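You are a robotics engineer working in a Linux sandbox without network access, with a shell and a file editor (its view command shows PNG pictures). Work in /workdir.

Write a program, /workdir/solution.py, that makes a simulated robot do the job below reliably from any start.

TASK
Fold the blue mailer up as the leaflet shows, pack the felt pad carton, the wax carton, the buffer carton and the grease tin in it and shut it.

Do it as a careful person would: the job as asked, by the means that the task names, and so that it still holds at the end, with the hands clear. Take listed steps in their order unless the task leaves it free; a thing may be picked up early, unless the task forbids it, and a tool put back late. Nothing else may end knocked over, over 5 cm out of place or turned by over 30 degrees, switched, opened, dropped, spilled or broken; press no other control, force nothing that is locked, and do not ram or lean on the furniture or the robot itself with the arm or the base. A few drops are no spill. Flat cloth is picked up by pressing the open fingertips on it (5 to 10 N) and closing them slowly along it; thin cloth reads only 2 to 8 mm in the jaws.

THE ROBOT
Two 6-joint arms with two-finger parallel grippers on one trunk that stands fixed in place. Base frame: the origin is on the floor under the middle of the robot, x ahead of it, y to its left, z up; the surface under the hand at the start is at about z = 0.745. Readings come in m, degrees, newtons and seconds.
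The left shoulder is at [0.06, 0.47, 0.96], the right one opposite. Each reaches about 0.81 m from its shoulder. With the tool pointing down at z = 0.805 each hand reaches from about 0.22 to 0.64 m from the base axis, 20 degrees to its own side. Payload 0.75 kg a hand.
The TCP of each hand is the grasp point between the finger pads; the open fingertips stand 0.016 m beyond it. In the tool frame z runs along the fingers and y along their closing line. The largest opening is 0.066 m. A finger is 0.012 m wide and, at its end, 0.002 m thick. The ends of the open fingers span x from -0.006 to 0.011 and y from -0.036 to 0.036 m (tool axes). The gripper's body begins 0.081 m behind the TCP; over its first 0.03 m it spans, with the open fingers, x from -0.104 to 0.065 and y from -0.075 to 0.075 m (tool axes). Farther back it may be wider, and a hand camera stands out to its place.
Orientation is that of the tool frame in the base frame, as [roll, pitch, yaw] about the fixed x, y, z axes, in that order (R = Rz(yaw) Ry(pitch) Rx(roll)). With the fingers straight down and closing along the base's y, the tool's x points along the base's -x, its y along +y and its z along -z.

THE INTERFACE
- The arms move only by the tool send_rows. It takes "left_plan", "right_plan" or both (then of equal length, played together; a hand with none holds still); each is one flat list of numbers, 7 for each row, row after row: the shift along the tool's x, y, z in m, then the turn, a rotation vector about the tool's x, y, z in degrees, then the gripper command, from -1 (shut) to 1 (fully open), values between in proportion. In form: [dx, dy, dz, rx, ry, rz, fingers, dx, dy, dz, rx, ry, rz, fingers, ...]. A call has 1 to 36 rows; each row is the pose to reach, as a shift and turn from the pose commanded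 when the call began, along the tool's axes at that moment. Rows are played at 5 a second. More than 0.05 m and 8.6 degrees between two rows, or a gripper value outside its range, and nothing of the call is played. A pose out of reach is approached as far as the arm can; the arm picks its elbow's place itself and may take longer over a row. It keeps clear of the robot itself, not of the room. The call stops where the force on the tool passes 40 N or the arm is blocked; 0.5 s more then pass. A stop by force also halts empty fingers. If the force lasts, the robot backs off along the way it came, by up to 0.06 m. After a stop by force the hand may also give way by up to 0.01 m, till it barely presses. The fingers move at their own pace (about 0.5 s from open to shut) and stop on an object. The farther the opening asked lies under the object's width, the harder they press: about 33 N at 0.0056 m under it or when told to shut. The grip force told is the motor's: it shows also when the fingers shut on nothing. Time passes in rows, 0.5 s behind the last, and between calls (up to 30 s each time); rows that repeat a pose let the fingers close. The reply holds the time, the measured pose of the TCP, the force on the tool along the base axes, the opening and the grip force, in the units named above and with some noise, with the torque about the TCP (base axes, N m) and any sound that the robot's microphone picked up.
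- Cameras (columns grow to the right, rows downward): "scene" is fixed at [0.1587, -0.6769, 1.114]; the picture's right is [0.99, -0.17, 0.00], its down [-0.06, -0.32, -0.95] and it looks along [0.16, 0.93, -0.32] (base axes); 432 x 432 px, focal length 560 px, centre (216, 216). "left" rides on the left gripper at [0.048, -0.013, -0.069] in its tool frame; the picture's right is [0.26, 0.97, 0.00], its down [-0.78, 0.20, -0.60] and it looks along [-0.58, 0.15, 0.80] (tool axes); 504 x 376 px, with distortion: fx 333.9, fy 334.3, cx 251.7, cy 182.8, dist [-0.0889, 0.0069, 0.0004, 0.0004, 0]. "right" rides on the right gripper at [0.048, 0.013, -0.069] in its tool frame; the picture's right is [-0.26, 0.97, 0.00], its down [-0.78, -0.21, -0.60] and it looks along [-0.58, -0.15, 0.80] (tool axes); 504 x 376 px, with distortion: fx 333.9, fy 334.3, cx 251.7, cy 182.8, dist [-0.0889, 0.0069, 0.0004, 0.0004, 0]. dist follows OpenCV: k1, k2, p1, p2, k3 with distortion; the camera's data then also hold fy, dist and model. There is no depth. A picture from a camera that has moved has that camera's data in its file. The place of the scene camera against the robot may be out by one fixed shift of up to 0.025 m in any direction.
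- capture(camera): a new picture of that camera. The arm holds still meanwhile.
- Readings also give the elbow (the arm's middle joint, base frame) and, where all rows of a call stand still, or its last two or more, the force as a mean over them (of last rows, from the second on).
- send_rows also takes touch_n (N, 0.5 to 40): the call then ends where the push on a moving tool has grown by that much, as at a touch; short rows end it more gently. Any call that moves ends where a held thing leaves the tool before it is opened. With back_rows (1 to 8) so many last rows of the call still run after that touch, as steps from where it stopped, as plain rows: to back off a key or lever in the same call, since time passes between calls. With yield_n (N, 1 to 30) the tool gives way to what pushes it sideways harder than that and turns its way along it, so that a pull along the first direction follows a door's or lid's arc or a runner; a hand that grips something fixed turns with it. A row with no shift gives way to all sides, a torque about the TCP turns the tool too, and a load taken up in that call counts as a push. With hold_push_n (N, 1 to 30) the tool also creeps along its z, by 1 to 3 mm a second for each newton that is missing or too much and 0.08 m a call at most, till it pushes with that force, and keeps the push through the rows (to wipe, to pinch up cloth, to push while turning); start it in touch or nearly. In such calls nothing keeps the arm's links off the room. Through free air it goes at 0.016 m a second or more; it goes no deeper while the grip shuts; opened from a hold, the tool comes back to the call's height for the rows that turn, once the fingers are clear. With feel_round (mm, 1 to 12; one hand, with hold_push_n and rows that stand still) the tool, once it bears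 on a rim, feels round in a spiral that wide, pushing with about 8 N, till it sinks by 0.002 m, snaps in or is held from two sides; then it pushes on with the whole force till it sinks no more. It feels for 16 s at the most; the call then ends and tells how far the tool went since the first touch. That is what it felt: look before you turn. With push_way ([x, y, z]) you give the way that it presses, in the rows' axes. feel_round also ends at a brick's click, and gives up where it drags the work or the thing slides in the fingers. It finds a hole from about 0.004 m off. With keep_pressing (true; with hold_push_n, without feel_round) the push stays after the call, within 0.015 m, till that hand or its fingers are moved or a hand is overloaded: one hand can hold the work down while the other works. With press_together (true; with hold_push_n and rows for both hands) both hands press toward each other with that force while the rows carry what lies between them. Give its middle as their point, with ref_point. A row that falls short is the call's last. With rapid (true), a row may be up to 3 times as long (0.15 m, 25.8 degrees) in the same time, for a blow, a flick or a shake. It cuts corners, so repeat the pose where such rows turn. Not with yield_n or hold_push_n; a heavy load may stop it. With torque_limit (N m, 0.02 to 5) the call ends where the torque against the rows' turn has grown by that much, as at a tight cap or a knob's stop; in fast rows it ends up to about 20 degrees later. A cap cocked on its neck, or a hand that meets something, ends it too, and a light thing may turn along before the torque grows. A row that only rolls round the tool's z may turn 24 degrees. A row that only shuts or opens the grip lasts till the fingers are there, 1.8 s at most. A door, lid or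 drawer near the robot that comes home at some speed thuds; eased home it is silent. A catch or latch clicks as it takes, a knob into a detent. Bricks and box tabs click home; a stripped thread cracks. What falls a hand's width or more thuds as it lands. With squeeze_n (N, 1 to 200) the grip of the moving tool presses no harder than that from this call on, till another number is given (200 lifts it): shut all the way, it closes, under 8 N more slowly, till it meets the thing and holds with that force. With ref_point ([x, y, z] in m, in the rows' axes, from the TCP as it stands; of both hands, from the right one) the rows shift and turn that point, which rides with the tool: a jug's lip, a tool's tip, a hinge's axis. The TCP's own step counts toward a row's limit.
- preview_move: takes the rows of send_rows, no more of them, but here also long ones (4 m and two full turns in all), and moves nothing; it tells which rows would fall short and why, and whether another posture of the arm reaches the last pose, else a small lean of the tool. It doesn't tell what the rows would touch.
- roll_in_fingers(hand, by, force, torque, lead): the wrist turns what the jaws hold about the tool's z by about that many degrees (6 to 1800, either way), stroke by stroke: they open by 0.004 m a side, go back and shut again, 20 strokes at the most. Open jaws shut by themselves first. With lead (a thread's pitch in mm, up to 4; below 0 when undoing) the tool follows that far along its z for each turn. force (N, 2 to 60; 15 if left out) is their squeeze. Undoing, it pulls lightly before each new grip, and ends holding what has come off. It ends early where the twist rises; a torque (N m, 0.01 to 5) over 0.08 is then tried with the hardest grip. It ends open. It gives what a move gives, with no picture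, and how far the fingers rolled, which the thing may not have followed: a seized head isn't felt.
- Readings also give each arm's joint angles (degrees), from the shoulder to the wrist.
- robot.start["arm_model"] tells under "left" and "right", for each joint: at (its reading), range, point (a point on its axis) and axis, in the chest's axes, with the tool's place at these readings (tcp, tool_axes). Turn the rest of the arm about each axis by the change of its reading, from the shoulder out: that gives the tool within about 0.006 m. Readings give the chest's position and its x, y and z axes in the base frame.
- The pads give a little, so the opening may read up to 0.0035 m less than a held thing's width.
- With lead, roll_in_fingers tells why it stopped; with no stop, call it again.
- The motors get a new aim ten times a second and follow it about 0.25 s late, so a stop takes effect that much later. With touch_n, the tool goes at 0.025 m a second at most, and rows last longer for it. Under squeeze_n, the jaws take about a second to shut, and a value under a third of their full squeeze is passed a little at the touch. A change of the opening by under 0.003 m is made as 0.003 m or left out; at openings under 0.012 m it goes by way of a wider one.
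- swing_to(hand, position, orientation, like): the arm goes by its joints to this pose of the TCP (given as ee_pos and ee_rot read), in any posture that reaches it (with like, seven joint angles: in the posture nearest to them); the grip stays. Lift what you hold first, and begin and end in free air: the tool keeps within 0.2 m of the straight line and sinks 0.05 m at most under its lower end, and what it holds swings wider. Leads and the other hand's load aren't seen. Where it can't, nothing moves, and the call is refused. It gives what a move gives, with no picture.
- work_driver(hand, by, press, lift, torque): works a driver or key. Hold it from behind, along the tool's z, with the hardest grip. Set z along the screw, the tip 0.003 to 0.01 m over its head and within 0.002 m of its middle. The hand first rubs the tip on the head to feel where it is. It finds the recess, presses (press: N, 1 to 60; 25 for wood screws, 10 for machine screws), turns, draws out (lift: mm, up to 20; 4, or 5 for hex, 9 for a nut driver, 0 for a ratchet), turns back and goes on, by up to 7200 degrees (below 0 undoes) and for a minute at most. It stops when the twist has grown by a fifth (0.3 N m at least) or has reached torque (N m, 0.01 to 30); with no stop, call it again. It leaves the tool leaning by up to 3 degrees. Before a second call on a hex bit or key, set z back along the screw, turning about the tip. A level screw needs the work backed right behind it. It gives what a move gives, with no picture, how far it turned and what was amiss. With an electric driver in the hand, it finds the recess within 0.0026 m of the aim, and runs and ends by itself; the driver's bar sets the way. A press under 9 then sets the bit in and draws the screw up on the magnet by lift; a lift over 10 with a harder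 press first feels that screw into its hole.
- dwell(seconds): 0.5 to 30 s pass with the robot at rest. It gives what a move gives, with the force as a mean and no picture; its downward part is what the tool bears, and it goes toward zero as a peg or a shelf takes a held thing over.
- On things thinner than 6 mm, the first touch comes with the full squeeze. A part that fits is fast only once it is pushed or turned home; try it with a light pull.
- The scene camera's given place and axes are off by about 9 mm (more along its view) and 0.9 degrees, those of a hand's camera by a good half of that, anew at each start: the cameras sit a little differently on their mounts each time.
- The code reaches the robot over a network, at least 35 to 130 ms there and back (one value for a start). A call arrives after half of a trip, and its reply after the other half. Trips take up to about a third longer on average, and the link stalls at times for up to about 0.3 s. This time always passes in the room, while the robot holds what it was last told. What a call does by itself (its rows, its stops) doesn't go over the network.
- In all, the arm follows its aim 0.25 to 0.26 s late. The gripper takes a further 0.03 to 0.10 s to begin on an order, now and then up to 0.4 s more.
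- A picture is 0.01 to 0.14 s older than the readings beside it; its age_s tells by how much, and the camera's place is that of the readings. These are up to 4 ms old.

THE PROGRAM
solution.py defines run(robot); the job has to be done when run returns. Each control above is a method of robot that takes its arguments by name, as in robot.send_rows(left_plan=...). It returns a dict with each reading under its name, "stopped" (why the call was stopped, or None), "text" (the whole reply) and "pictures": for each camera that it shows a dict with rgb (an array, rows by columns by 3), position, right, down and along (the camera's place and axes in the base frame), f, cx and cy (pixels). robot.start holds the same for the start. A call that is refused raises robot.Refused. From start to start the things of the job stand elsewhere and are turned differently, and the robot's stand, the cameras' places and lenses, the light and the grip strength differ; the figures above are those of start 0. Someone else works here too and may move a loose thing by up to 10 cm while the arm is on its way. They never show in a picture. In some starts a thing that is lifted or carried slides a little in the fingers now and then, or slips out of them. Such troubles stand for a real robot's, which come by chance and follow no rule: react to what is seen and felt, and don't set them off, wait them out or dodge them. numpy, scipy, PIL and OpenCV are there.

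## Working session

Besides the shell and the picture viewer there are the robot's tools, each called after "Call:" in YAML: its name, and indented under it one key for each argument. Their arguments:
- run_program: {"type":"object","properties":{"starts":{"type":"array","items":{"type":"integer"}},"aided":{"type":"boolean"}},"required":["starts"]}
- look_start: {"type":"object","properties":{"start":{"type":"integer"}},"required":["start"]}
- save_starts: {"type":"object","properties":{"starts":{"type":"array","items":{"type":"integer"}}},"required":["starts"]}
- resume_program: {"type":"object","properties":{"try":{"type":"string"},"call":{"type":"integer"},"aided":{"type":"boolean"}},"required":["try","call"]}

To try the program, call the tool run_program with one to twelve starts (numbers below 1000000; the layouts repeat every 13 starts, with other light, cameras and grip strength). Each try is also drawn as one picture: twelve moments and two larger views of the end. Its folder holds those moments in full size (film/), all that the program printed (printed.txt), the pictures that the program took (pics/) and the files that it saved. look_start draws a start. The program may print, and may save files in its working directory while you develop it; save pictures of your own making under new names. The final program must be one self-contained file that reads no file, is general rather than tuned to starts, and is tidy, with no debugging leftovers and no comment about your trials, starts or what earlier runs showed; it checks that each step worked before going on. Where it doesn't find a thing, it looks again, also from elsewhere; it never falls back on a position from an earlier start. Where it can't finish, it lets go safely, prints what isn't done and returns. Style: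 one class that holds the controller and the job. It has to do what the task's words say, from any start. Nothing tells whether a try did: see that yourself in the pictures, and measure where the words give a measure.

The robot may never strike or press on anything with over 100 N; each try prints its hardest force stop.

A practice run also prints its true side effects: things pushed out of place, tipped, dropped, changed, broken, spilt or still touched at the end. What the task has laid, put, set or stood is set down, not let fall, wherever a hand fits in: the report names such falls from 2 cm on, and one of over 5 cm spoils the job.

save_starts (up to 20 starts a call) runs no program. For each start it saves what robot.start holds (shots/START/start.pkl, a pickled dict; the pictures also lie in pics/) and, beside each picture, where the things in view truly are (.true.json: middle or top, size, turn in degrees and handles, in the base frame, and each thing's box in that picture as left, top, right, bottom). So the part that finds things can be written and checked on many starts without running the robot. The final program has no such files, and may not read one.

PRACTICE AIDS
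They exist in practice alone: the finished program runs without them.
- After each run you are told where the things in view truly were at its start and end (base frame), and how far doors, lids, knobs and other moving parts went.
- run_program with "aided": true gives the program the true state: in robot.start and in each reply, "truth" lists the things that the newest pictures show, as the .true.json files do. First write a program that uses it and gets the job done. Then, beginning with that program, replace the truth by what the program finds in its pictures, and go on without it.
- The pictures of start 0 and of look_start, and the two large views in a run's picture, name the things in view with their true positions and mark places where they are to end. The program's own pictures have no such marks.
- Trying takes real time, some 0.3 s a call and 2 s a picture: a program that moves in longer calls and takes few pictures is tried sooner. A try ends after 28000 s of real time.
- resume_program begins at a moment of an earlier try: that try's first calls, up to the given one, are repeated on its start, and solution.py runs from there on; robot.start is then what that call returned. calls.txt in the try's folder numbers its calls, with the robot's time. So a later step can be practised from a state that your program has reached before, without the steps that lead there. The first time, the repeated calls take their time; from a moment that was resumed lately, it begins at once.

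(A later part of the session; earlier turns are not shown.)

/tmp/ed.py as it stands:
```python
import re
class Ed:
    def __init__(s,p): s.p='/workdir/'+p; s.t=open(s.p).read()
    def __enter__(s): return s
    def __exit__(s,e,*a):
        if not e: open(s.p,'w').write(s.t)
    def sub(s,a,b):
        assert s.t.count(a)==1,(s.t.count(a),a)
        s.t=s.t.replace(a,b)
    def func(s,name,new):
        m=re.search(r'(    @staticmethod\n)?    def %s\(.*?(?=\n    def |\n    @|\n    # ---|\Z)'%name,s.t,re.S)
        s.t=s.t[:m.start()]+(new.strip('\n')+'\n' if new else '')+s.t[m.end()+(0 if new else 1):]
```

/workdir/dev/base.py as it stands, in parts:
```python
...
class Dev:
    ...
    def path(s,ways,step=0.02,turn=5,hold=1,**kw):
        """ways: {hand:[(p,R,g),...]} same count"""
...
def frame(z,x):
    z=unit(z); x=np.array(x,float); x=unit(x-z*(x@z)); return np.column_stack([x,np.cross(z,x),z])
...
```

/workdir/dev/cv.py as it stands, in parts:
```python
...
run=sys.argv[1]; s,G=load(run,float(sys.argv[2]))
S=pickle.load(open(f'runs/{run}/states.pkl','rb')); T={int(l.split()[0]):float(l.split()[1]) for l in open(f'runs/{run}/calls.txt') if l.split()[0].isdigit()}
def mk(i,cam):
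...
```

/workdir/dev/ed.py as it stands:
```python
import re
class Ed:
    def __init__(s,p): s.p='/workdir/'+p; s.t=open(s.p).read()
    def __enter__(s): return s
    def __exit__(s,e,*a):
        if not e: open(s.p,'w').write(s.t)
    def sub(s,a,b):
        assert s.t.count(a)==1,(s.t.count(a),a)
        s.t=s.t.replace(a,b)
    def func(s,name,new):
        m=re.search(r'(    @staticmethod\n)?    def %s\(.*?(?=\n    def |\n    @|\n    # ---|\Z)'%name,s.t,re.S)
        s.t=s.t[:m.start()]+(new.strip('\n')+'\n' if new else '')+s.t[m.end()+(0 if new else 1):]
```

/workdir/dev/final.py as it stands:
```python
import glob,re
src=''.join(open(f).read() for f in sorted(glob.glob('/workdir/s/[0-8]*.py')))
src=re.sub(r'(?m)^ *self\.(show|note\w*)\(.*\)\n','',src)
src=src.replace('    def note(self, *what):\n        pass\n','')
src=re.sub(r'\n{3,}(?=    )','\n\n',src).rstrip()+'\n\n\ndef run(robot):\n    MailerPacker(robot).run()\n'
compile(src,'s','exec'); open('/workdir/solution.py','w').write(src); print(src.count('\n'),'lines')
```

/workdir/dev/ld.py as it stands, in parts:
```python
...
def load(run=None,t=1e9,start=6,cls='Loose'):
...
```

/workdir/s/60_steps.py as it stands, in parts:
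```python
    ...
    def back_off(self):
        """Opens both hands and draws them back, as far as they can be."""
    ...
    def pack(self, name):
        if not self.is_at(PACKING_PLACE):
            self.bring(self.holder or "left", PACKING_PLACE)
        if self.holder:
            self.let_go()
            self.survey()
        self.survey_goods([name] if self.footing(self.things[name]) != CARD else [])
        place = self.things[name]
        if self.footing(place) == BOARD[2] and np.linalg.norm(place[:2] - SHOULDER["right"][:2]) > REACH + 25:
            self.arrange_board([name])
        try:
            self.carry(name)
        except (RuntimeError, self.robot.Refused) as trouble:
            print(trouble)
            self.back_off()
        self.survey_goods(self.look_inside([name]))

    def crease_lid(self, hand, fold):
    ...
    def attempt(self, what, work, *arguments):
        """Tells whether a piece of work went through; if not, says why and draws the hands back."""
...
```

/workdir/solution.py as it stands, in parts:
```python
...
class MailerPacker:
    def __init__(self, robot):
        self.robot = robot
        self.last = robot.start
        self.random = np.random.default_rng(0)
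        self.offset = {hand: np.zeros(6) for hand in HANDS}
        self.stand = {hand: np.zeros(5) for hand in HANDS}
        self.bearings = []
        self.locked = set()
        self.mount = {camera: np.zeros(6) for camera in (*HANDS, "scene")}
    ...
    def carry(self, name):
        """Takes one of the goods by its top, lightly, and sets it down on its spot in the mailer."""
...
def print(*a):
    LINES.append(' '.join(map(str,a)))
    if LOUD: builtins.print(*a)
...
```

```bash
cd /workdir && python3 dev/final.py && grep -n "note\|show(\|print(\|open(\|pickle\|truth" solution.py; python3 -m pyflakes solution.py 2>&1 | head; python3 - <<'E'
import ast,re
src=open('/workdir/solution.py').read(); t=ast.parse(src)
cls=[n for n in t.body if isinstance(n,ast.ClassDef)][0]
names=[f.name for f in cls.body if isinstance(f,ast.FunctionDef)]
print('unused:',[n for n in names if len(re.findall(r'\b'+n+r'\b',src))<2])
attrs=set(re.findall(r'self\.(\w+)',src)); assigned=set(re.findall(r'self\.(\w+)(?=[^\n]*=)',src[src.index('def __init__'):src.index('# ----')]))
print('unknown:',attrs-set(names)-assigned)
print('max line',max(map(len,src.split('\n'))))
E
cat s/20_geometry.py s/30_motion.py
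```

```text
1686 lines
1379:                print(f"the {hand} hand could not draw back: {trouble}")
1589:            print(trouble)
1656:            print(f"{what}: {trouble}")
1680:                print(f"Not done ({trouble}): {', '.join([step[0], *(rest[0] for rest in steps)])}.")
1682:        print("The mailer is folded, packed and shut.")
python3.13: No module named pyflakes
unused: ['__init__']
unknown: set()
max line 150
    # ---- geometry ----

    @staticmethod
    def about(axis, angle):
        """Rotation matrices about the x, y or z axis (0, 1, 2)."""
        angle = np.radians(angle)
        i, j = (axis + 1) % 3, (axis + 2) % 3
        turn = np.zeros(np.shape(angle) + (3, 3))
        turn[..., axis, axis] = 1
        turn[..., i, i] = turn[..., j, j] = np.cos(angle)
        turn[..., j, i], turn[..., i, j] = np.sin(angle), -np.sin(angle)
        return turn

    def lean(self, toward, tilt, roll):
        """A tool whose fingers lean from straight down toward a heading; at roll 0 its camera leads."""
        return self.about(2, toward) @ self.about(1, -np.asarray(tilt)) @ self.about(2, roll) * [1, -1, -1]

    def links(self, hand, joints):
        """The TCP, the tool's axes, and the origin and frame of each joint."""
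        q = np.moveaxis(joints, -1, 0)
        sign = -SIDE[hand]
        frames = [self.about(2, sign * q[0])]
        for axis, angle in ((1, q[1]), (1, q[2] - 90), (0, sign * q[3]), (1, q[4]), (0, sign * q[5])):
            frames.append(frames[-1] @ self.about(axis, angle))
        elbow = SHOULDER[hand] + frames[1] @ [59.55, 0, 300]
        wrist = elbow + frames[2] @ [300, 0, 0]
        origins = [SHOULDER[hand], SHOULDER[hand], elbow, wrist, wrist, wrist]
        return wrist + frames[5] @ [200, 0, 0], frames[5] @ self.about(1, 90), origins, frames

    def stance(self, hand):
        """The turn and shift by which an arm as a whole stands off its nominal place."""
        turn = self.about(0, self.stand[hand][3]) @ self.about(1, self.stand[hand][4])
        return turn, SHOULDER[hand] - turn @ SHOULDER[hand] + self.stand[hand][:3]

    def pose_of(self, hand, joints):
        """Where the tool truly is when the joints read so."""
        turn, shift = self.stance(hand)
        position, axes = self.links(hand, joints + self.offset[hand])[:2]
        return position @ turn.T + shift, turn @ axes

    def joints_for(self, hand, position, axes, near):
        """The joint readings at which the tool truly has this pose."""
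        turn, shift = self.stance(hand)
        return self.solve(hand, (position - shift) @ turn, turn.T @ axes, near) - self.offset[hand]

    def solve(self, hand, position, axes, near):
        """The joint angles for a tool pose; NaN where it is out of reach.

        Of the wrist's two postures, that nearer to the joints given is taken; with near = 1 or -1, that bent so.
        """
        wrist = position - 200 * axes[..., 2] - SHOULDER[hand]
        x, y, z = np.moveaxis(wrist, -1, 0)
        span, upper = np.linalg.norm(wrist, axis=-1), np.hypot(59.55, 300)
        span = np.where(span < upper + 299, span, np.nan)
        waist, rise = np.degrees(np.arctan2(y, x)), np.degrees(np.arctan2(z, np.hypot(x, y)))
        lift = np.degrees(np.arccos(np.clip((upper ** 2 + span ** 2 - 300 ** 2) / (2 * upper * span), -1, 1)))
        drop = np.degrees(np.arccos(np.clip((300 ** 2 + span ** 2 - upper ** 2) / (600 * span), -1, 1)))
        shoulder = np.degrees(np.arctan2(300, 59.55)) - rise - lift
        rest = self.about(1, rise - drop) @ self.about(2, -waist) @ axes @ self.about(1, -90)
        forearm, pitch, roll = np.degrees([np.arctan2(rest[..., 1, 0], -rest[..., 2, 0]),
                                           np.arccos(np.clip(rest[..., 0, 0], -1, 1)),
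                                           np.arctan2(rest[..., 0, 1], rest[..., 0, 2])])
        sign = -SIDE[hand]
        down, up = (np.stack([sign * waist, shoulder, drop - rise - shoulder + 90, sign * a, b, sign * c], -1)
                    for a, b, c in ((forearm, pitch, roll), (forearm % 360 - 180, -pitch, roll % 360 - 180)))
        if np.ndim(near) == 0:
            return down if near > 0 else up
        return np.where((np.abs(down - near).sum(-1) < np.abs(up - near).sum(-1))[..., None], down, up)

    def to_base(self, points, place=None):
        """Points of the mailer's frame in the robot's base frame."""
        x, y, heading = self.place if place is None else place
        return np.asarray(points, float) @ self.about(2, heading).T + [x, y, TABLE]

    def to_mailer(self, points):
        return (np.asarray(points, float) - [*self.place[:2], TABLE]) @ self.about(2, self.place[2])

    def fold(self, angles):
        """For each panel, the turn and shift that take it from the flat blank to its folded place."""
        frames = {"base": (np.eye(3), np.zeros(3))}
        for name, (parent, hinge, (du, dv), _) in list(PANELS.items())[1:]:
            own = self.about(0, dv * angles[name]) if dv else self.about(1, -du * angles[name])
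            hinge = np.array([*hinge, CARD / 2])
            turn, shift = frames[parent]
            frames[name] = (turn @ own, turn @ (hinge - own @ hinge) + shift)
        return frames

    def underside(self, name, u, v, angles):
        """The folded place of a point on a panel's underside, and the way in which a push there folds it."""
        turn, shift = self.fold({**self.angles, **angles})[name]
        return turn @ [u, v, 0] + shift, turn[:, 2]

    @staticmethod
    def fill(outline):
        """Points along a panel's outline and over its middle plane."""
        outline = np.array(outline, "f")
        (u0, v0), (u1, v1) = outline.min(0), outline.max(0)
        points = [(u, v) for u in np.arange(u0 + 6, u1, 12) for v in np.arange(v0 + 6, v1, 12)
                  if cv2.pointPolygonTest(outline, (float(u), float(v)), False) > 0]
        for a, b in zip(outline, np.roll(outline, 1, 0)):
            points += list(np.linspace(a, b, int(np.linalg.norm(a - b) / 6) + 1, endpoint=False))
        return np.c_[points, np.full(len(points), CARD / 2)]

    @staticmethod
    def hand_distance(x, y, z, opening):
        """How far points of the tool frame lie from the fingers and from the rest of the gripper."""
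        back = 16 - z
        taper = np.clip(back, 0, 60)
        across = np.abs(y) - np.float32(opening / 2)
        fingers = np.maximum(np.maximum(-back, back - 97), np.maximum(
            0.93 * (np.abs(x - 2) - 6 - 0.367 * taper),
            np.maximum(0.91 * (across - 2 - 0.45 * taper), 0.1 * taper - across)))
        body = np.inf
        for low, high in HAND_BOXES:
            (cx, cy, cz), (hx, hy, hz) = (low + high) / 2, (high - low) / 2
            body = np.minimum(body, np.maximum(np.maximum(np.abs(x - cx) - hx, np.abs(y - cy) - hy),
                                               np.abs(z - cz) - hz))
        return fingers, body

    def hand_surface(self):
        """Points on the gripper's body, and on one finger of the shut gripper, in the tool frame."""
        body = np.vstack([np.stack(np.meshgrid(*[np.linspace(a, b, int((b - a) / 22) + 2) for a, b in box.T]),
                                   -1).reshape(-1, 3) for box in HAND_BOXES])
        finger = [(2 + x * (6 + 0.367 * min(back, 60)), y * (2 + 0.45 * min(back, 60)), 16 - back)
                  for back in range(0, 97, 12) for x in (-1, 0, 1) for y in (0, 1)]
        return body, np.array(finger)

    def hand_cloud(self, hand, joints, opening):
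        """Points, in the base frame, on a hand and its forearm."""
        position, axes = self.pose_of(hand, joints)
        body, finger = self.hand_points
        finger = finger + [0, opening / 2, 0]
        elbow, wrist = self.links(hand, joints)[2][2:4]
        forearm = np.linspace(elbow, wrist, 8)[:, None] + 30 * np.vstack([np.eye(3), -np.eye(3)])
        return np.vstack([np.vstack([body * [1, SIDE[hand], 1], finger, finger * [1, -1, 1]]) @ axes.T + position, *forearm])

    def surroundings(self, hand, angles=None, touch=()):
        """Points, in the base frame, on all that a hand has to keep clear of, and on what it may touch."""
        other = HANDS[hand == "left"]
        clouds = {**self.obstacles, other: self.hand_cloud(other, self.read_joints(other), self.opening[other])}
        for name, (turn, shift) in self.fold({**self.angles, **(angles or {})}).items():
            points = self.panel_points[name] @ turn.T + shift
            clouds[name] = self.to_base(points[points[:, 2] > 2 * CARD])
        return (np.vstack([points for name, points in clouds.items() if name not in touch]),
                np.vstack([np.zeros((0, 3))] + [clouds[name] for name in touch if name in clouds]))

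    def room(self, hand, joints, opening, clouds, press=0.0):
        """For arm postures: the gap round the fingers, round the rest, and from fingers to what they may touch.

        A hand that is to press down is aimed lower than it gets, and that aim has to clear the robot's platform too.
        """
        (position, axes), origins = self.pose_of(hand, joints), self.links(hand, joints)[2]
        axes = axes * [1, SIDE[hand], 1]
        corners = axes @ self.hand_points[0].T + position[:, :, None]
        body = np.minimum(corners[:, 2] - TABLE - CARD,
                          np.maximum(corners[:, 0] - PLATFORM[0], corners[:, 2] - 2.5 * press - PLATFORM[1])).min(1)
        body = np.minimum(body, np.maximum(position[:, 0] - PLATFORM[0], position[:, 2] - PLATFORM[1]) - 25)
        body = np.minimum(body, np.linalg.norm((position - SHOULDER[hand])[:, :2], axis=1) - 170)
        body = np.minimum(body, np.linalg.norm(corners[:, :2] - SHOULDER[hand][:2, None], axis=1).min(1) - SHOULDER_RADIUS)
        forearm = origins[3] + np.array([0, 0.2, 0.4, 0.6])[:, None, None] * (origins[2] - origins[3])
        body = np.minimum(body, cKDTree(np.vstack(clouds)).query(forearm)[0].min(0) - 45)
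        gaps = []
        for points in clouds:
            points = points[cKDTree(position - 100 * axes[..., 2]).query(points, distance_upper_bound=170)[0] < 170]
            local = [points.astype("f") @ axes[..., k].T.astype("f") - (position * axes[..., k]).sum(1).astype("f")
                     for k in range(3)]
            near, rest = (gap.min(0, initial=99) - CARD / 2 for gap in self.hand_distance(*local, opening))
            gaps.append(near)
            body = np.minimum(body, rest)
        return gaps[0], body, gaps[1]

    # ---- moving the arms ----

    @staticmethod
    def other(hand):
        return HANDS[hand == "left"]

    def read_pose(self, hand):
        return (np.array(self.last[f"{hand}_ee_pos"]) * 1000,
                Rotation.from_euler("xyz", self.last[f"{hand}_ee_rot"], degrees=True).as_matrix())

    def read_joints(self, hand):
        """The joint readings, taken from the tool's pose, which is told more finely."""
        return self.solve(hand, *self.read_pose(hand), np.delete(self.last[f"{hand}_joint angles"], 2))

    def fingertip(self, hand, finger=0):
        """Where the end of a finger (-1, 1), or the middle between both, now is in the mailer's frame."""
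        position, axes = self.pose_of(hand, self.read_joints(hand))
        return self.to_mailer(position + axes @ [2, finger * self.last[f"{hand}_width"] * 500, 16])

    def aim(self, hand, joints, force):
        """The pose to command so that the soft joints come to these readings while the tool pushes so."""
        position, axes, origins, frames = self.links(hand, joints)
        sign = -SIDE[hand]
        pivots = [frame[:, k] * s for frame, k, s in zip(frames, (2, 1, 1, 0, 1, 0), (sign, 1, 1, sign, 1, sign))]
        masses = ((0.79, origins[1] + frames[1] @ [20, 0, 230]), (0.32, origins[2] + frames[2] @ [105, 0, 0]),
                  (0.41, origins[2] + frames[2] @ [250, 0, 0]), (0.115, origins[3] + frames[4] @ [46, 0, 10]),
                  (0.6, position + axes @ [-25, 0, -95]))
        weight = [sum(np.cross(centre - origins[j], [0, 0, -9.81 * mass]) @ pivots[j]
                      for mass, centre in masses[max(j - 1, 0):]) for j in range(6)]
        load = (np.cross(pivots, position - np.array(origins)) @ force) / STIFFNESS
        return self.links(hand, joints - SAG * weight + FRICTION * self.slack[hand] + load + self.bias[hand])[:2]

    def play(self, hand, rows, rest=1, **how):
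        """Sends rows of joint readings, opening and force to one arm; a stop on the way raises RuntimeError."""
        rows = rows + rows[-1:] * rest
        while rows:
            origin, frame = previous = self.sent[hand]
            plan, batch, turned = [], [], np.zeros(3)
            while rows and len(plan) < 36 and np.linalg.norm(turned) < 85:
                joints, opening, force = rows[0]
                self.slack[hand] = np.clip(self.slack[hand] + (joints - self.joints[hand]) / 0.15, -1, 1)
                self.joints[hand], self.opening[hand], self.force[hand] = rows[0]
                position, axes = self.aim(hand, joints, force)
                turn = Rotation.from_matrix(previous[1].T @ axes).as_rotvec(degrees=True)
                share = 1 / max(1, np.linalg.norm(position - previous[0]) / 48, np.linalg.norm(turn) / 7.6)
                previous = (previous[0] + share * (position - previous[0]),
                            previous[1] @ Rotation.from_rotvec(share * turn, degrees=True).as_matrix())
                turned = Rotation.from_matrix(frame.T @ previous[1]).as_rotvec(degrees=True)
                plan.append([*(frame.T @ (previous[0] - origin) / 1000), *turned, opening / 33 - 1])
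                batch.append(rows[0])
                rows = rows[int(share == 1):]
            self.last = self.robot.send_rows(**{f"{hand}_plan": np.ravel(plan).tolist()}, **how)
            self.sent[hand] = previous
            self.clicked |= "click" in self.last["text"]
            stopped = self.last["stopped"] or ("out of reach" if "out of reach" in self.last["text"] else None)
            if stopped:
                aims = {each: (self.joints[each], self.opening[each], self.force[each]) for each in HANDS}
                for each in HANDS:
                    self.anchor(each)
                if "left the tool" not in stopped or self.carried:
                    raise RuntimeError(f"the {hand} arm was stopped: {stopped}")
                self.play(self.other(hand), [aims[self.other(hand)]], 0)
                rows = batch[int(re.search(r"row (\d+)", stopped)[1]) - 1:] + rows

    def anchor(self, hand):
        """Commands a hand to stay where it is, without a push: after a stop its command is not known."""
        try:
            self.swing(hand, self.read_joints(hand))
        except self.robot.Refused:
            self.sent[hand] = self.read_pose(hand)

    def swing(self, hand, joints):
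        """Takes an arm by its joints to these readings."""
        self.joints[hand], self.force[hand], self.slack[hand] = joints, np.zeros(3), np.zeros(6)
        position, axes = self.sent[hand] = self.aim(hand, self.joints[hand], self.force[hand])
        self.last = self.robot.swing_to(
            hand=hand, position=(position / 1000).tolist(), like=np.insert(self.joints[hand], 2, 0).tolist(),
            orientation=Rotation.from_matrix(axes).as_euler("xyz", degrees=True).tolist())

    def grip(self, hand, opening, rest=2, squeeze=200):
        """Moves the fingers only."""
        self.play(hand, [(self.joints[hand], opening, self.force[hand])], rest, squeeze_n=squeeze)

    def rows_along(self, hand, targets, pace):
        """The rows that take the TCP along straight lines through (position, axes, opening, force); None if it cannot go so."""
        rows, joints = [], self.joints[hand]
        start = (*self.pose_of(hand, self.joints[hand]), self.opening[hand], self.force[hand])
        for target in targets:
            turn = Rotation.from_matrix(start[1].T @ target[1]).as_rotvec()
            count = 1 + int(max(np.linalg.norm(target[0] - start[0]) / pace, np.degrees(np.linalg.norm(turn)) / 6))
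            for share in np.arange(1, count + 1) / count:
                position, _, opening, force = (a + share * (b - a) for a, b in zip(start[:4], target))
                axes = start[1] @ Rotation.from_rotvec(share * turn).as_matrix()
                joints = self.joints_for(hand, position, axes, joints)
                rows.append((joints, opening, force))
            start = target
        joints = np.array([self.joints[hand]] + [row[0] for row in rows])
        inside = (joints[1:] > JOINT_RANGE[0] - 2) & (joints[1:] < JOINT_RANGE[1] + 2)
        return rows if inside.all() and np.abs(np.diff(joints, axis=0)).max() < 60 else None

    def follow(self, hand, targets, pace=12, rest=1):
        """Moves the TCP along straight lines, at pace mm a row."""
        rows = self.rows_along(hand, targets, pace)
        if not rows:
            raise RuntimeError(f"the {hand} arm cannot follow its way")
        self.play(hand, rows, rest)

    def nudge(self, hand, by=(0, 0, 0), opening=None, force=None, **how):
        """Shifts the hand along the mailer's axes, and changes its opening or its push."""
        position, axes = self.pose_of(hand, self.joints[hand])
        turn = self.about(2, self.place[2])
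        self.follow(hand, [(position + turn @ by, axes, self.opening[hand] if opening is None else opening,
                            self.force[hand] if force is None else turn @ force)], **how)

    def settle(self, hand):
        """Trims the aim of a hand in free air till it stands where it should."""
        for _ in range(4):
            wanted, found = self.joints[hand], self.read_joints(hand)
            if np.linalg.norm(self.pose_of(hand, wanted)[0] - self.pose_of(hand, found)[0]) < 0.8:
                break
            error = np.where(np.abs(wanted - found) > 0.06, wanted - found, 0)
            self.bias[hand] += 0.7 * error * (np.abs(self.slack[hand]) > 0.5)
            self.slack[hand] = np.where(error != 0, np.sign(error), self.slack[hand])
            self.play(hand, [(wanted, self.opening[hand], self.force[hand])])
```

```bash
cd /workdir && cat s/40_plan.py s/47_goods.py
```

```text
    # ---- planning ----

    def stage(self, point, turns, opening=0.0, finger=0, push=None, force=(0, 0, 0), touch=(), angles=None, back=0,
              facing=0.35, place=None):
        """One stop on a hand's way: the tool poses to choose from that put a fingertip at a point.

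        All is in the mailer's frame, or in that of another place. finger is 0 for the middle, or a direction for the finger lying that way.
        With push, the tip's face that looks that way comes to the point. back draws the hand back along its fingers.
        """
        turns = np.reshape(turns, (-1, 3, 3))
        tips, cost = turns @ [2, 0, 16 + back], 0
        if np.any(finger):
            tips = tips + turns[..., 1] * np.sign(turns[..., 1] @ finger)[:, None] * (opening / 2 + 1)
        if push is not None:
            depth = np.abs(push @ turns[..., :2]) @ [6, 1 if np.any(finger) else opening / 2 + 2]
            tips = tips + depth[:, None] * push
            cost = (np.maximum(facing - turns[..., 2] @ push, 0) / 0.07) ** 2
        heading = self.about(2, (self.place if place is None else place)[2])
        return dict(position=self.to_base(point - tips, place), axes=heading @ turns, opening=opening,
                    force=heading @ force, touch=touch, angles=angles, cost=cost)

    def choose(self, hand, stages, onward=False, rigid=False, leap=None):
        """The cheapest run of tool poses through the stages: clear of things, off the joints' ends, smooth.

        onward starts from the hand's present pose; rigid keeps one choice throughout; leap is a stage reached through free air.
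        """
        before, total, trail = self.joints[hand][None], np.zeros(1), []
        for stage in stages:
            joints = np.vstack([self.joints_for(hand, stage["position"], stage["axes"], wrist) for wrist in (1, -1)])
            margin = np.minimum(joints - JOINT_RANGE[0], JOINT_RANGE[1] - joints).min(1)
            margin = np.minimum(margin, np.abs(joints[:, 4]) - 6)
            kept = np.flatnonzero(margin > 3)
            if not len(kept):
                raise RuntimeError(f"the {hand} arm cannot reach there")
            joints, margin, kept = joints[kept], margin[kept], kept % len(stage["axes"])
            fingers = body = touched = np.full(len(joints), 99.0)
            if stage["touch"] is not None:
                clouds = self.surroundings(hand, stage["angles"], stage["touch"])
                fingers, body, touched = self.room(hand, joints, stage["opening"], clouds, max(-stage["force"][2], 0))
            cost = sum((np.maximum(wanted - gap, 0) / scale) ** 2 for gap, wanted, scale in (
                (fingers, 8, 3), (body, 20, 5), (touched, 0, 2), (margin, 15, 5), (-np.abs(joints[:, 3]), -110, 30)))
            cost = cost + np.broadcast_to(stage["cost"], len(stage["axes"]))[kept]
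            flips = joints[:, None, 4] * before[:, 4] < 0
            steps = cdist(joints, before, "sqeuclidean") + 1e4 * flips
            if len(trail) == leap:
                steps = total + steps / 2000 + 500 * flips
            else:
                steps = total + (steps / 200 + (steps / 1200) ** 3 if trail or onward else np.sqrt(steps) / 100)
            if rigid and trail:
                steps = steps + 1e6 * (kept[:, None] != trail[-1][0])
            total = cost + steps.min(1)
            best = np.argsort(total)[:1500]
            total, before = total[best], joints[best]
            trail.append((kept[best], before, steps.argmin(1)[best]))
            self.note_gaps(np.minimum(fingers + 5, body)[best], len(trail))
        index, way = total.argmin(), []
        for stage, (kept, joints, parents) in zip(stages[::-1], trail[::-1]):
            way.insert(0, (stage["position"][kept[index]], stage["axes"][kept[index]], stage["opening"], stage["force"],
                           joints[index]))
            self.note_gap(index, len(way))
            index = parents[index]
        self.note(hand, way, self.gaps, total.min())
        return way

    def travel(self, hand, target, rest=1):
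        """Takes the hand through free air to a pose, round whatever stands in the way."""
        opening, ends = target[2], np.array([self.joints[hand], target[4]])
        clouds = self.surroundings(hand)

        def gap(joints):
            fingers, body, _ = self.room(hand, joints, max(opening, self.opening[hand]), clouds)
            tips, tools = self.pose_of(hand, joints)
            height = tips[:, 2] + 16 * tools[:, 2, 2] - opening / 2 * np.abs(tools[:, 2, 1]) - TABLE
            height = height - 75 * bool(self.carried)
            return np.minimum(np.minimum(fingers, body), height)

        def line(a, b):
            return np.linspace(a, b, int(np.abs((b - a) * [2, 2, 1.5, 1, 1, 0.7]).max() / 4) + 2)

        shares = self.random.uniform(-0.1, 1.1, (300, 1))
        nodes = ends[0] + shares * (ends[1] - ends[0]) + self.random.normal(size=(300, 6)) * [15, 15, 15, 20, 20, 30]
        tips, tools = self.pose_of(hand, ends)
        backed = [self.joints_for(hand, tips - out * tools[..., 2] + [0, 0, up], tools, ends)
                  for out, up in ((40, 0), (0, 40), (60, 60), (120, 0), (0, 140))]
        nodes = np.vstack([*backed, nodes - [0, 15, 0, 0, 0, 0]])
        nodes = nodes[((nodes > JOINT_RANGE[0] + 5) & (nodes < JOINT_RANGE[1] - 5)).all(1) & (np.abs(nodes[:, 4]) > 15)]
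        nodes = np.vstack([ends, nodes[gap(nodes) > 25]])
        lengths = np.linalg.norm((nodes[:, None] - nodes[None]) * [2, 2, 1.5, 1, 1, 0.7], axis=-1) + 5
        lengths += (600 if self.carried else 60) * (nodes[:, None, 4] * nodes[:, 4] < 0)
        allowed, checked = np.minimum(np.r_[gap(ends) - 2, np.full(len(nodes) - 2, 20)], 20), set()
        while True:
            parents = dijkstra(lengths, False, 1, return_predecessors=True)[1]
            route = [0]
            while route[-1] != 1:
                route.append(parents[route[-1]])
            legs = [leg for leg in zip(route, route[1:]) if leg not in checked]
            if not legs or len(checked) > 400:
                break
            for a, b in legs:
                joints = line(nodes[a], nodes[b])
                steps = np.arange(len(joints))
                short = np.minimum(np.minimum(allowed[a] + steps, allowed[b] + steps[::-1]), 20) - gap(joints)
                lengths[a, b] = lengths[b, a] = lengths[a, b] + 100 * max(short.max(), 0)
                checked.add((a, b))
        rows = []
        for a, b in zip(route, route[1:]):
            for joints in line(nodes[a], nodes[b])[:0:-2][::-1]:
                if abs(joints[4]) > 8 or nodes[a, 4] * nodes[b, 4] > 0:
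                    if joints[4] * (rows[-1][0] if rows else self.joints[hand])[4] < 0:
                        self.play(hand, rows, 0)
                        self.swing(hand, joints)
                        rows = []
                    rows.append((joints, opening, np.zeros(3)))
        self.play(hand, rows, rest)

    def leaning(self, toward, spread=90, tilts=(0, 61)):
        """The tool turns whose fingers lean within a range of tilts and near a heading."""
        fingers = self.turns[:, :, 2]
        tilt = np.degrees(np.arccos(np.clip(-fingers[:, 2], -1, 1)))
        aside = (np.degrees(np.arctan2(fingers[:, 1], fingers[:, 0])) - toward + 180) % 360 - 180
        return self.turns[(tilt >= tilts[0] - 0.1) & (tilt <= tilts[1] + 0.1) & ((np.abs(aside) <= spread) | (tilt < 1))]

    def forking(self, toward, tilts, sways=(0,), twists=(0,)):
        """The tool turns whose closing line runs toward a heading, tilted along it and swayed about it."""
        return np.array([self.about(2, toward + twist) @ self.about(1, -tilt) @ self.about(0, sway) @ self.lean(0, 0, roll)
                         for twist in twists for tilt in tilts for sway in sways for roll in (90, -90)])

    def note(self, *what):
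        pass


    def patches(self, view, name):
        """The rays of each patch in a picture that has the colour of one of the goods."""
        red, green, blue = np.moveaxis(np.log((view["rgb"] + 6) / TABLE_TINT), 2, 0)
        hue = (red - green + 1j * (blue - green)) * np.exp(-1j * np.radians(GOODS[name][2]))
        mask = (hue.real > 0.35) & (np.abs(np.angle(hue, True)) < 20) & (view["rgb"].max(2) > 35)
        count, labels = cv2.connectedComponents(self.grow(mask, 4).astype(np.uint8))
        blobs = (mask & (labels == label) for label in range(1, count))
        return [self.rays(view, blob) for blob in blobs if blob.sum() > 150]

    def find_goods(self, view, name, height):
        """The place of one of the goods in a picture, if it is seen whole, standing at that height; else None."""
        length, width, _ = GOODS[name]
        for rays in self.patches(view, name):
            spots = self.land(view, rays, height + GOODS_HEIGHT * (1 if length == width else 0.5))
            middle, size, heading = cv2.minAreaRect(spots.astype("f"))
            excess = np.sort(size) - [width, length]
            if excess.min() > (-14 if length == width else -8) and excess.max() < 14:
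                return np.array([*middle, heading + 90 * (size[0] < size[1])])
        return None

    def is_unmoved(self, view, name):
        """Whether one of the goods, of which the fingers may hide a part, is still where it was found."""
        (length, width, _), place = GOODS[name], self.things[name]
        for rays in self.patches(view, name):
            spots = np.array([self.land(view, rays, self.footing(place) + z) for z in np.linspace(0, GOODS_HEIGHT, 5)])
            spots = (spots - place[:2]) @ self.about(2, place[2])[:2, :2]
            beyond = np.percentile((np.abs(spots) - [length / 2, width / 2]).max(2).min(0), 97)
            self.note_patch(len(rays), beyond, np.ptp(spots[-1], axis=0))
            if beyond < 9 and np.ptp(spots[-1], axis=0).max() > 15:
                return True
        return False

    def box_corners(self, place, length, width, height):
        return self.to_base([(u * length / 2, v * width / 2, height) for u, v in ((1, 1), (-1, 1), (-1, -1), (1, -1))], place)

    def find_board(self, view, middle):
        """Searches a top view round a point for the board, a rectangle darker than the table; None if it is not there."""
        position, axes = self.camera_pose(view)
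        grid = np.stack(np.meshgrid(*middle[:, None] + np.arange(-250, 251, 2), [TABLE + BOARD[2]]), -1).reshape(-1, 3)
        pixels = cv2.projectPoints((grid - position) @ axes, np.zeros(3), np.zeros(3), view["lens"], view["dist"])[0]
        red, green, blue = np.moveaxis(view["rgb"], 2, 0)
        shade = np.where(self.grow((red > 1.15 * blue + 3) & (red > 45), -2), np.log(green + 6), np.nan)
        top = cv2.remap(shade, pixels.reshape(251, 251, 2).astype("f"), None, cv2.INTER_LINEAR, borderValue=np.nan)
        length, width, best = BOARD[0] // 2, BOARD[1] // 2, (0.35, None)
        for heading in range(0, 180, 2):
            turn = cv2.getRotationMatrix2D((125, 125), heading, 1)
            rises = np.gradient(cv2.warpAffine(top, turn, top.shape, borderValue=np.nan))
            sides, ends = (cv2.blur(np.nan_to_num(np.clip(rise / 0.06, -1, 1)), size)
                           for rise, size in zip(rises, ((length, 2), (2, width))))
            score = (np.roll(sides, -width // 2, 0) - np.roll(sides, width // 2, 0)
                     + np.roll(ends, -length // 2, 1) - np.roll(ends, length // 2, 1))[70:181, 70:181] / 4
            _, most, _, cell = cv2.minMaxLoc(score)
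            if most > best[0]:
                best = (most, np.r_[middle + 2 * (np.array(cell) - 55) @ turn[:, :2], heading])
        return best[1]

    def mark(self, name, place, length, width, height):
        """Notes where a thing stands, and its top as an obstacle."""
        self.things[name] = place
        self.obstacles[name] = self.to_base([(u, v, height) for u in np.linspace(-length / 2, length / 2, length // 12 + 2)
                                             for v in np.linspace(-width / 2, width / 2, width // 12 + 2)], place)

    def footing(self, place):
        """The height at which a thing stands: on the board, in the mailer or on the table."""
        for under, size in ((self.things["board"], BOARD), (self.place, (123, 200, CARD))):
            if cv2.pointPolygonTest(self.box_corners(under, *size)[:, :2].astype("f"), tuple(place[:2]), False) > 0:
                return size[2]
        return 0.0

    def find_table_end(self, view):
        """Notes how far to the right a picture shows the table to go."""
        colour = np.log((view["rgb"] + 6) / TABLE_TINT)
        wood = self.largest(self.grow(np.abs(colour - colour[..., 1:2]).max(2) < 0.1, -3) & (view["rgb"].max(2) > 60))
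        if wood.sum() > 5000:
            self.table_end = min(self.table_end, np.percentile(self.land(view, self.rays(view, wood, 3000), 0)[:, 1], 1))

    def survey_goods(self, names):
        """Finds the board and these goods, looking round for them if they are not where they were."""
        known = [self.things["board"][:2]] if "board" in self.things else []
        missing = {"board", *names}
        for spot in known + [(450, -200), (560, -280), (500, -80), (350, -120), (380, -320), (620, -150)]:
            for _ in range(2):
                view = self.look_from("right", self.lookouts("right", spot, (330, 380), slants=(0, 25)))
                self.find_table_end(view)
                found = [place[:2] for name in GOODS if (place := self.find_goods(view, name, BOARD[2])) is not None]
                board = self.find_board(view, np.mean(found or [spot], 0))
                if board is not None and "board" in missing and np.linalg.norm(board[:2] - spot) < 50:
                    self.mark("board", board, *BOARD)
                    missing.remove("board")
                if "board" not in missing or (board is None and not found):
                    break
                spot = np.mean(found, 0) if board is None else board[:2]
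            for name in sorted(missing) if "board" not in missing else ():
                place = self.find_goods(view, name, BOARD[2])
                place = place if place is None else self.find_goods(view, name, self.footing(place))
                if place is not None:
                    self.mark(name, place, *GOODS[name][:2], self.footing(place) + GOODS_HEIGHT)
                    missing.remove(name)
            if not missing:
                return
        raise RuntimeError(f"not found: {', '.join(sorted(missing))}")
```

```bash
cd /workdir && python3 - <<'E'
import sys; sys.path.insert(0,'dev')
from ed import Ed
with Ed('s/60_steps.py') as e:
    e.sub('''        try:
            self.carry(name)
        except (RuntimeError, self.robot.Refused) as trouble:
            print(trouble)
            self.back_off()
''','''        self.attempt(f"{name} carried", self.carry, name)
''')
E
python3 dev/final.py && cp solution.py /workdir/dev/clean_119.py
```

```text
1682 lines
```

Call:
run_program:
  starts: [48,36]

```text
start 48: the program ran to its end; ended at 1510 s after 863 calls; force stops 0; side effects: none; picture: runs/119_start48/film.png
truly, at the start (base frame, m): blue mailer middle [0.261, 0.257, 0.746], turned -102.0 degrees; felt pad carton middle [0.467, -0.118, 0.763], turned -102.0 degrees; blue mailer inside top [0.265, 0.256, 0.748], turned -102.0 degrees; wax carton middle [0.4, -0.104, 0.763], turned -102.0 degrees; buffer carton middle [0.336, -0.09, 0.763], turned -102.0 degrees; grease tin middle [0.259, -0.117, 0.763], turned -102.0 degrees; spares board middle [0.371, -0.098, 0.749], turned -102.0 degrees; blue mailer back wall middle [0.353, 0.237, 0.746], turned to -0.0 degrees (shut 90.0, open 0.0); blue mailer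 lid middle [0.444, 0.218, 0.746], turned to -0.0 degrees (shut 90.0, open 0.0); blue mailer left back ear middle [0.378, 0.362, 0.746], turned to 0.0 degrees (shut 90.0, open 0.0); blue mailer left lid wing middle [0.468, 0.332, 0.746], turned to 0.0 degrees (shut 90.0, open 0.0); blue mailer right inner wall middle [0.219, 0.054, 0.746], turned to 0.0 degrees (shut 90.0, open 0.0); blue mailer right back ear middle [0.326, 0.113, 0.746], turned to 0.0 degrees (shut 90.0, open 0.0); blue mailer right lid wing middle [0.421, 0.104, 0.746], turned to 0.0 degrees (shut 90.0, open 0.0); blue mailer right wall top middle [0.226, 0.089, 0.746], turned to 0.0 degrees (shut 90.0, open 0.0); blue mailer left outer wall middle [0.289, 0.39, 0.746], turned to 0.0 degrees (shut 90.0, open 0.0)
truly, at the end (base frame, m): blue mailer left wall top middle [0.449, 0.266, 0.812], turned to 82.0 degrees (shut 90.0, open 0.0); blue mailer left lid wing middle [0.446, 0.256, 0.785], turned to 94.6 degrees (shut 90.0, open 0.0); blue mailer left outer wall middle [0.45, 0.269, 0.779], turned to 89.6 degrees (shut 90.0, open 0.0); blue mailer left inner wall middle [0.448, 0.263, 0.78], turned to 97.3 degrees (shut 90.0, open 0.0); blue mailer right wall top middle [0.387, 0.076, 0.812], turned to 80.7 degrees (shut 90.0, open 0.0); blue mailer lid middle [0.418, 0.171, 0.809], turned to 91.1 degrees (shut 90.0, open 0.0); blue mailer right lid wing middle [0.39, 0.084, 0.785], turned to 92.8 degrees (shut 90.0, open 0.0); blue mailer right outer wall middle [0.386, 0.072, 0.779], turned to 89.7 degrees (shut 90.0, open 0.0); blue mailer right inner wall middle [0.388, 0.079, 0.781], turned to 98.8 degrees (shut 90.0, open 0.0); blue mailer front wall middle [0.359, 0.19, 0.779], turned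 to 89.3 degrees (shut 90.0, open 0.0); blue mailer tuck flap middle [0.362, 0.189, 0.778], turned to 88.5 degrees (shut 90.0, open 0.0); blue mailer back wall middle [0.476, 0.152, 0.779], turned to 91.1 degrees (shut 90.0, open 0.0); spares board middle [0.372, -0.09, 0.749], turned -98.0 degrees; mailer leaflet middle [0.757, 0.338, 0.878], turned -88.0 degrees
truly, parts that move: blue mailer back wall turns from 90 (shut) to 0 (open) degrees: -0 at the start, -0 to 147.4 on the way, 91.1 at the end; blue mailer lid turns from 90 (shut) to 0 (open) degrees: -0 at the start, -4.4 to 91.5 on the way, 91.1 at the end; blue mailer left back ear turns from 90 (shut) to 0 (open) degrees: 0 at the start, -31.1 to 161 on the way, 89.6 at the end; blue mailer left lid wing turns from 90 (shut) to 0 (open) degrees: 0 at the start, 0 to 172 on the way, 94.6 at the end; blue mailer right inner wall turns from 90 (shut) to 0 (open) degrees: 0 at the start, -0.7 to 117.7 on the way, 98.8 at the end; blue mailer right back ear turns from 90 (shut) to 0 (open) degrees: 0 at the start, -9.5 to 145.9 on the way, 89.6 at the end; blue mailer right lid wing turns from 90 (shut) to 0 (open) degrees: 0 at the start, -1.5 to 172 on the way, 92.8 at the end; blue mailer right wall top turns from 90 (shut) to 0 (open) degrees: 0 at the start, 0 to 114.8 on the way, 80.7 at the end
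The mailer is folded, packed and shut.

start 36: the program ran to its end; ended at 1475 s after 822 calls; force stops 0; side effects: none; picture: runs/119_start36/film.png
truly, at the start (base frame, m): blue mailer middle [0.286, 0.108, 0.746], turned -69.0 degrees; felt pad carton middle [0.571, -0.287, 0.763], turned -109.0 degrees; blue mailer inside top [0.29, 0.109, 0.748], turned -69.0 degrees; wax carton middle [0.507, -0.266, 0.763], turned -109.0 degrees; buffer carton middle [0.444, -0.245, 0.763], turned -109.0 degrees; grease tin middle [0.365, -0.262, 0.763], turned -109.0 degrees; spares board middle [0.479, -0.256, 0.749], turned -109.0 degrees; blue mailer right outer wall middle [0.335, -0.019, 0.746], turned to 0.0 degrees (shut 90.0, open 0.0); blue mailer right front ear middle [0.245, -0.044, 0.746], turned to -0.0 degrees (shut 90.0, open 0.0); blue mailer front wall middle [0.199, 0.074, 0.746], turned to 0.0 degrees (shut 90.0, open 0.0); blue mailer right wall top middle [0.348, -0.053, 0.746], turned to 0.0 degrees (shut 90.0, open 0.0); blue mailer right back ear middle [0.418, 0.022, 0.746], turned to 0.0 degrees (shut 90.0, open 0.0); blue mailer right inner wall middle [0.36, -0.085, 0.746], turned to 0.0 degrees (shut 90.0, open 0.0); blue mailer back wall middle [0.374, 0.142, 0.746], turned to -0.0 degrees (shut 90.0, open 0.0); blue mailer left front ear middle [0.154, 0.194, 0.746], turned to -0.0 degrees (shut 90.0, open 0.0); blue mailer left outer wall middle [0.237, 0.235, 0.746], turned to 0.0 degrees (shut 90.0, open 0.0)
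truly, at the end (base frame, m): blue mailer left wall top middle [0.445, 0.159, 0.812], turned to 81.1 degrees (shut 90.0, open 0.0); blue mailer right wall top middle [0.367, -0.025, 0.812], turned to 80.1 degrees (shut 90.0, open 0.0); blue mailer left lid wing middle [0.442, 0.151, 0.785], turned to 93.0 degrees (shut 90.0, open 0.0); blue mailer left outer wall middle [0.447, 0.162, 0.779], turned to 89.6 degrees (shut 90.0, open 0.0); blue mailer left inner wall middle [0.444, 0.156, 0.781], turned to 98.2 degrees (shut 90.0, open 0.0); blue mailer right lid wing middle [0.371, -0.016, 0.785], turned to 93.4 degrees (shut 90.0, open 0.0); blue mailer right inner wall middle [0.369, -0.022, 0.781], turned to 99.2 degrees (shut 90.0, open 0.0); blue mailer right outer wall middle [0.366, -0.028, 0.779], turned to 89.7 degrees (shut 90.0, open 0.0); blue mailer lid middle [0.406, 0.067, 0.809], turned to 91.0 degrees (shut 90.0, open 0.0); blue mailer front wall middle [0.349, 0.091, 0.779], turned to 89.2 degrees (shut 90.0, open 0.0); blue mailer tuck flap middle [0.352, 0.09, 0.778], turned to 88.6 degrees (shut 90.0, open 0.0); blue mailer back wall middle [0.462, 0.043, 0.779], turned to 91.2 degrees (shut 90.0, open 0.0); mailer leaflet middle [0.755, 0.147, 0.878], turned -85.0 degrees; spares board middle [0.479, -0.256, 0.749], turned -109.0 degrees
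truly, parts that move: blue mailer right outer wall turns from 90 (shut) to 0 (open) degrees: 0 at the start, 0 to 90.4 on the way, 89.7 at the end; blue mailer right front ear turns from 90 (shut) to 0 (open) degrees: -0 at the start, -9.7 to 172 on the way, 89.6 at the end; blue mailer front wall turns from 90 (shut) to 0 (open) degrees: 0 at the start, 0 to 148.3 on the way, 89.2 at the end; blue mailer right wall top turns from 90 (shut) to 0 (open) degrees: 0 at the start, 0 to 108.3 on the way, 80.1 at the end; blue mailer right back ear turns from 90 (shut) to 0 (open) degrees: 0 at the start, -10 to 144.6 on the way, 89.6 at the end; blue mailer right inner wall turns from 90 (shut) to 0 (open) degrees: 0 at the start, -0.4 to 113 on the way, 99.2 at the end; blue mailer back wall turns from 90 (shut) to 0 (open) degrees: -0 at the start, -0 to 147.8 on the way, 91.2 at the end; blue mailer left front ear turns from 90 (shut) to 0 (open) degrees: -0 at the start, -33.8 to 161 on the way, 89.6 at the end
The mailer is folded, packed and shut.
```

View /workdir/runs/119_start48/film.png

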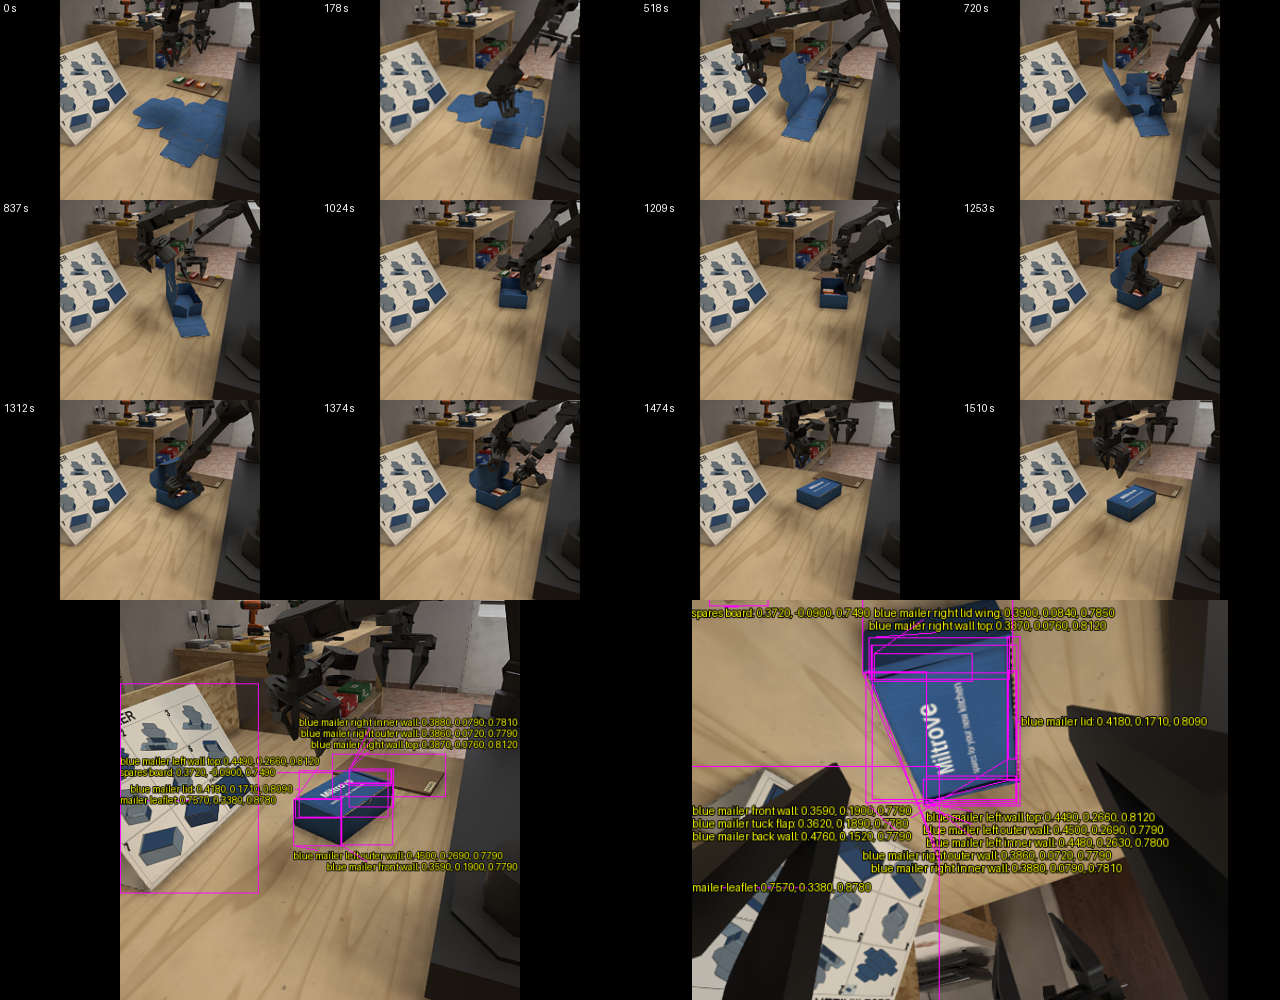

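```bash
cd /workdir; ls runs/119_start48 runs/119_start48/film; ls runs/119_start48/pics | wc -l; cat runs/119_start48/printed.txt runs/119_start36/printed.txt; ls runs/119_start48/pics | tail -12
```

```text
runs/119_start48:
calls.txt
film
film.png
pics
printed.txt
solution.py

runs/119_start48/film:
00_0s.png
01_178s.png
02_518s.png
03_720s.png
04_837s.png
05_1024s.png
06_1209s.png
07_1253s.png
08_1312s.png
09_1374s.png
10_1474s.png
11_1510s.png
450
The mailer is folded, packed and shut.
The mailer is folded, packed and shut.
887_left.json
887_left.png
888_right.json
888_right.png
895_right.json
895_right.png
898_scene.json
898_scene.png
899_left.json
899_left.png
900_right.json
900_right.png
```

```bash
cd /workdir && cat > dev/chk.py <<'E'
"""chk.py RUN... : for each run, the hand picture that best shows the four goods in the box, and the last scene frame."""
import sys,glob,cv2,numpy as np,os
tiles=[]
for r in sys.argv[1:]:
    d=glob.glob(f'/workdir/runs/{r}')[0]; T={int(l.split()[0]):float(l.split()[1]) for l in open(d+'/calls.txt') if l.split()[0].isdigit()}
    P=sorted(glob.glob(d+'/pics/*_right.png'),key=lambda p:int(os.path.basename(p).split('_')[0])); best=(-1,None)
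    for p in P[len(P)*6//10:]:
        im=cv2.imread(p); f=cv2.GaussianBlur(im.astype('f'),(0,0),1); b,g,rr=np.moveaxis(f,2,0)
        blue=(b-1.4*rr>8).astype(np.uint8); n,lab,st,_=cv2.connectedComponentsWithStats(blue)
        if n<2: continue
        m=(lab==1+st[1:,4].argmax()).astype(np.uint8); C,_=cv2.findContours(m,cv2.RETR_EXTERNAL,cv2.CHAIN_APPROX_SIMPLE); full=np.zeros_like(m); cv2.drawContours(full,C,-1,1,-1)
        hole=(full>0)&(m==0)&(f.max(2)>60); k=hole.sum()
        if k>best[0] and k<30000: best=(k,p,np.argwhere(hole).mean(0) if k else (188,252))
    im=cv2.imread(best[1]); y,x=np.clip(np.int32(best[2]),130,[376-130,504-130]); a=im[y-130:y+130,x-130:x+130]
    e=cv2.resize(cv2.imread(sorted(glob.glob(d+'/film/*.png'))[-1]),(260,260))
    t=np.vstack([a,e]); cv2.putText(t,r+' '+os.path.basename(best[1])[:4],(3,14),0,.5,(0,255,255),1); tiles.append(t)
cv2.imwrite('/tmp/chk.png',np.hstack(tiles))
E
python3 dev/chk.py 119_start48 119_start36
```

```text
(no output)
```

View /tmp/chk.png

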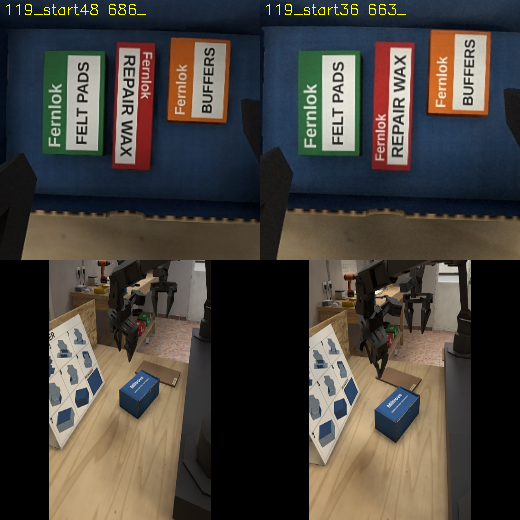

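```bash
cd /workdir && python3 - <<'E'
s=open('dev/chk.py').read()
s=s.replace("best=(-1,None)","L=[]").replace("        if k>best[0] and k<30000: best=(k,p,np.argwhere(hole).mean(0) if k else (188,252))\n","        if 0<k<30000 and json.load(open(p[:-3]+'json'))['along'][2]<-.93: L.append((k,p,np.argwhere(hole).mean(0)))\n    best=[l for l in L if l[0]>.6*max(x[0] for x in L)][-1]\n").replace("import sys,","import json,sys,")
s=s.replace("e=cv2.resize(cv2.imread(sorted(glob.glob(d+'/film/*.png'))[-1]),(260,260))","e=cv2.imread(sorted(glob.glob(d+'/film/*.png'))[-1]); w=e.shape[1]//2; h=e.shape[0]; e=cv2.resize(e[:,w-h//2:w+h//2],(260,260))")
open('dev/chk.py','w').write(s)
E
python3 dev/chk.py 119_start48 119_start36
```

```text
(no output)
```

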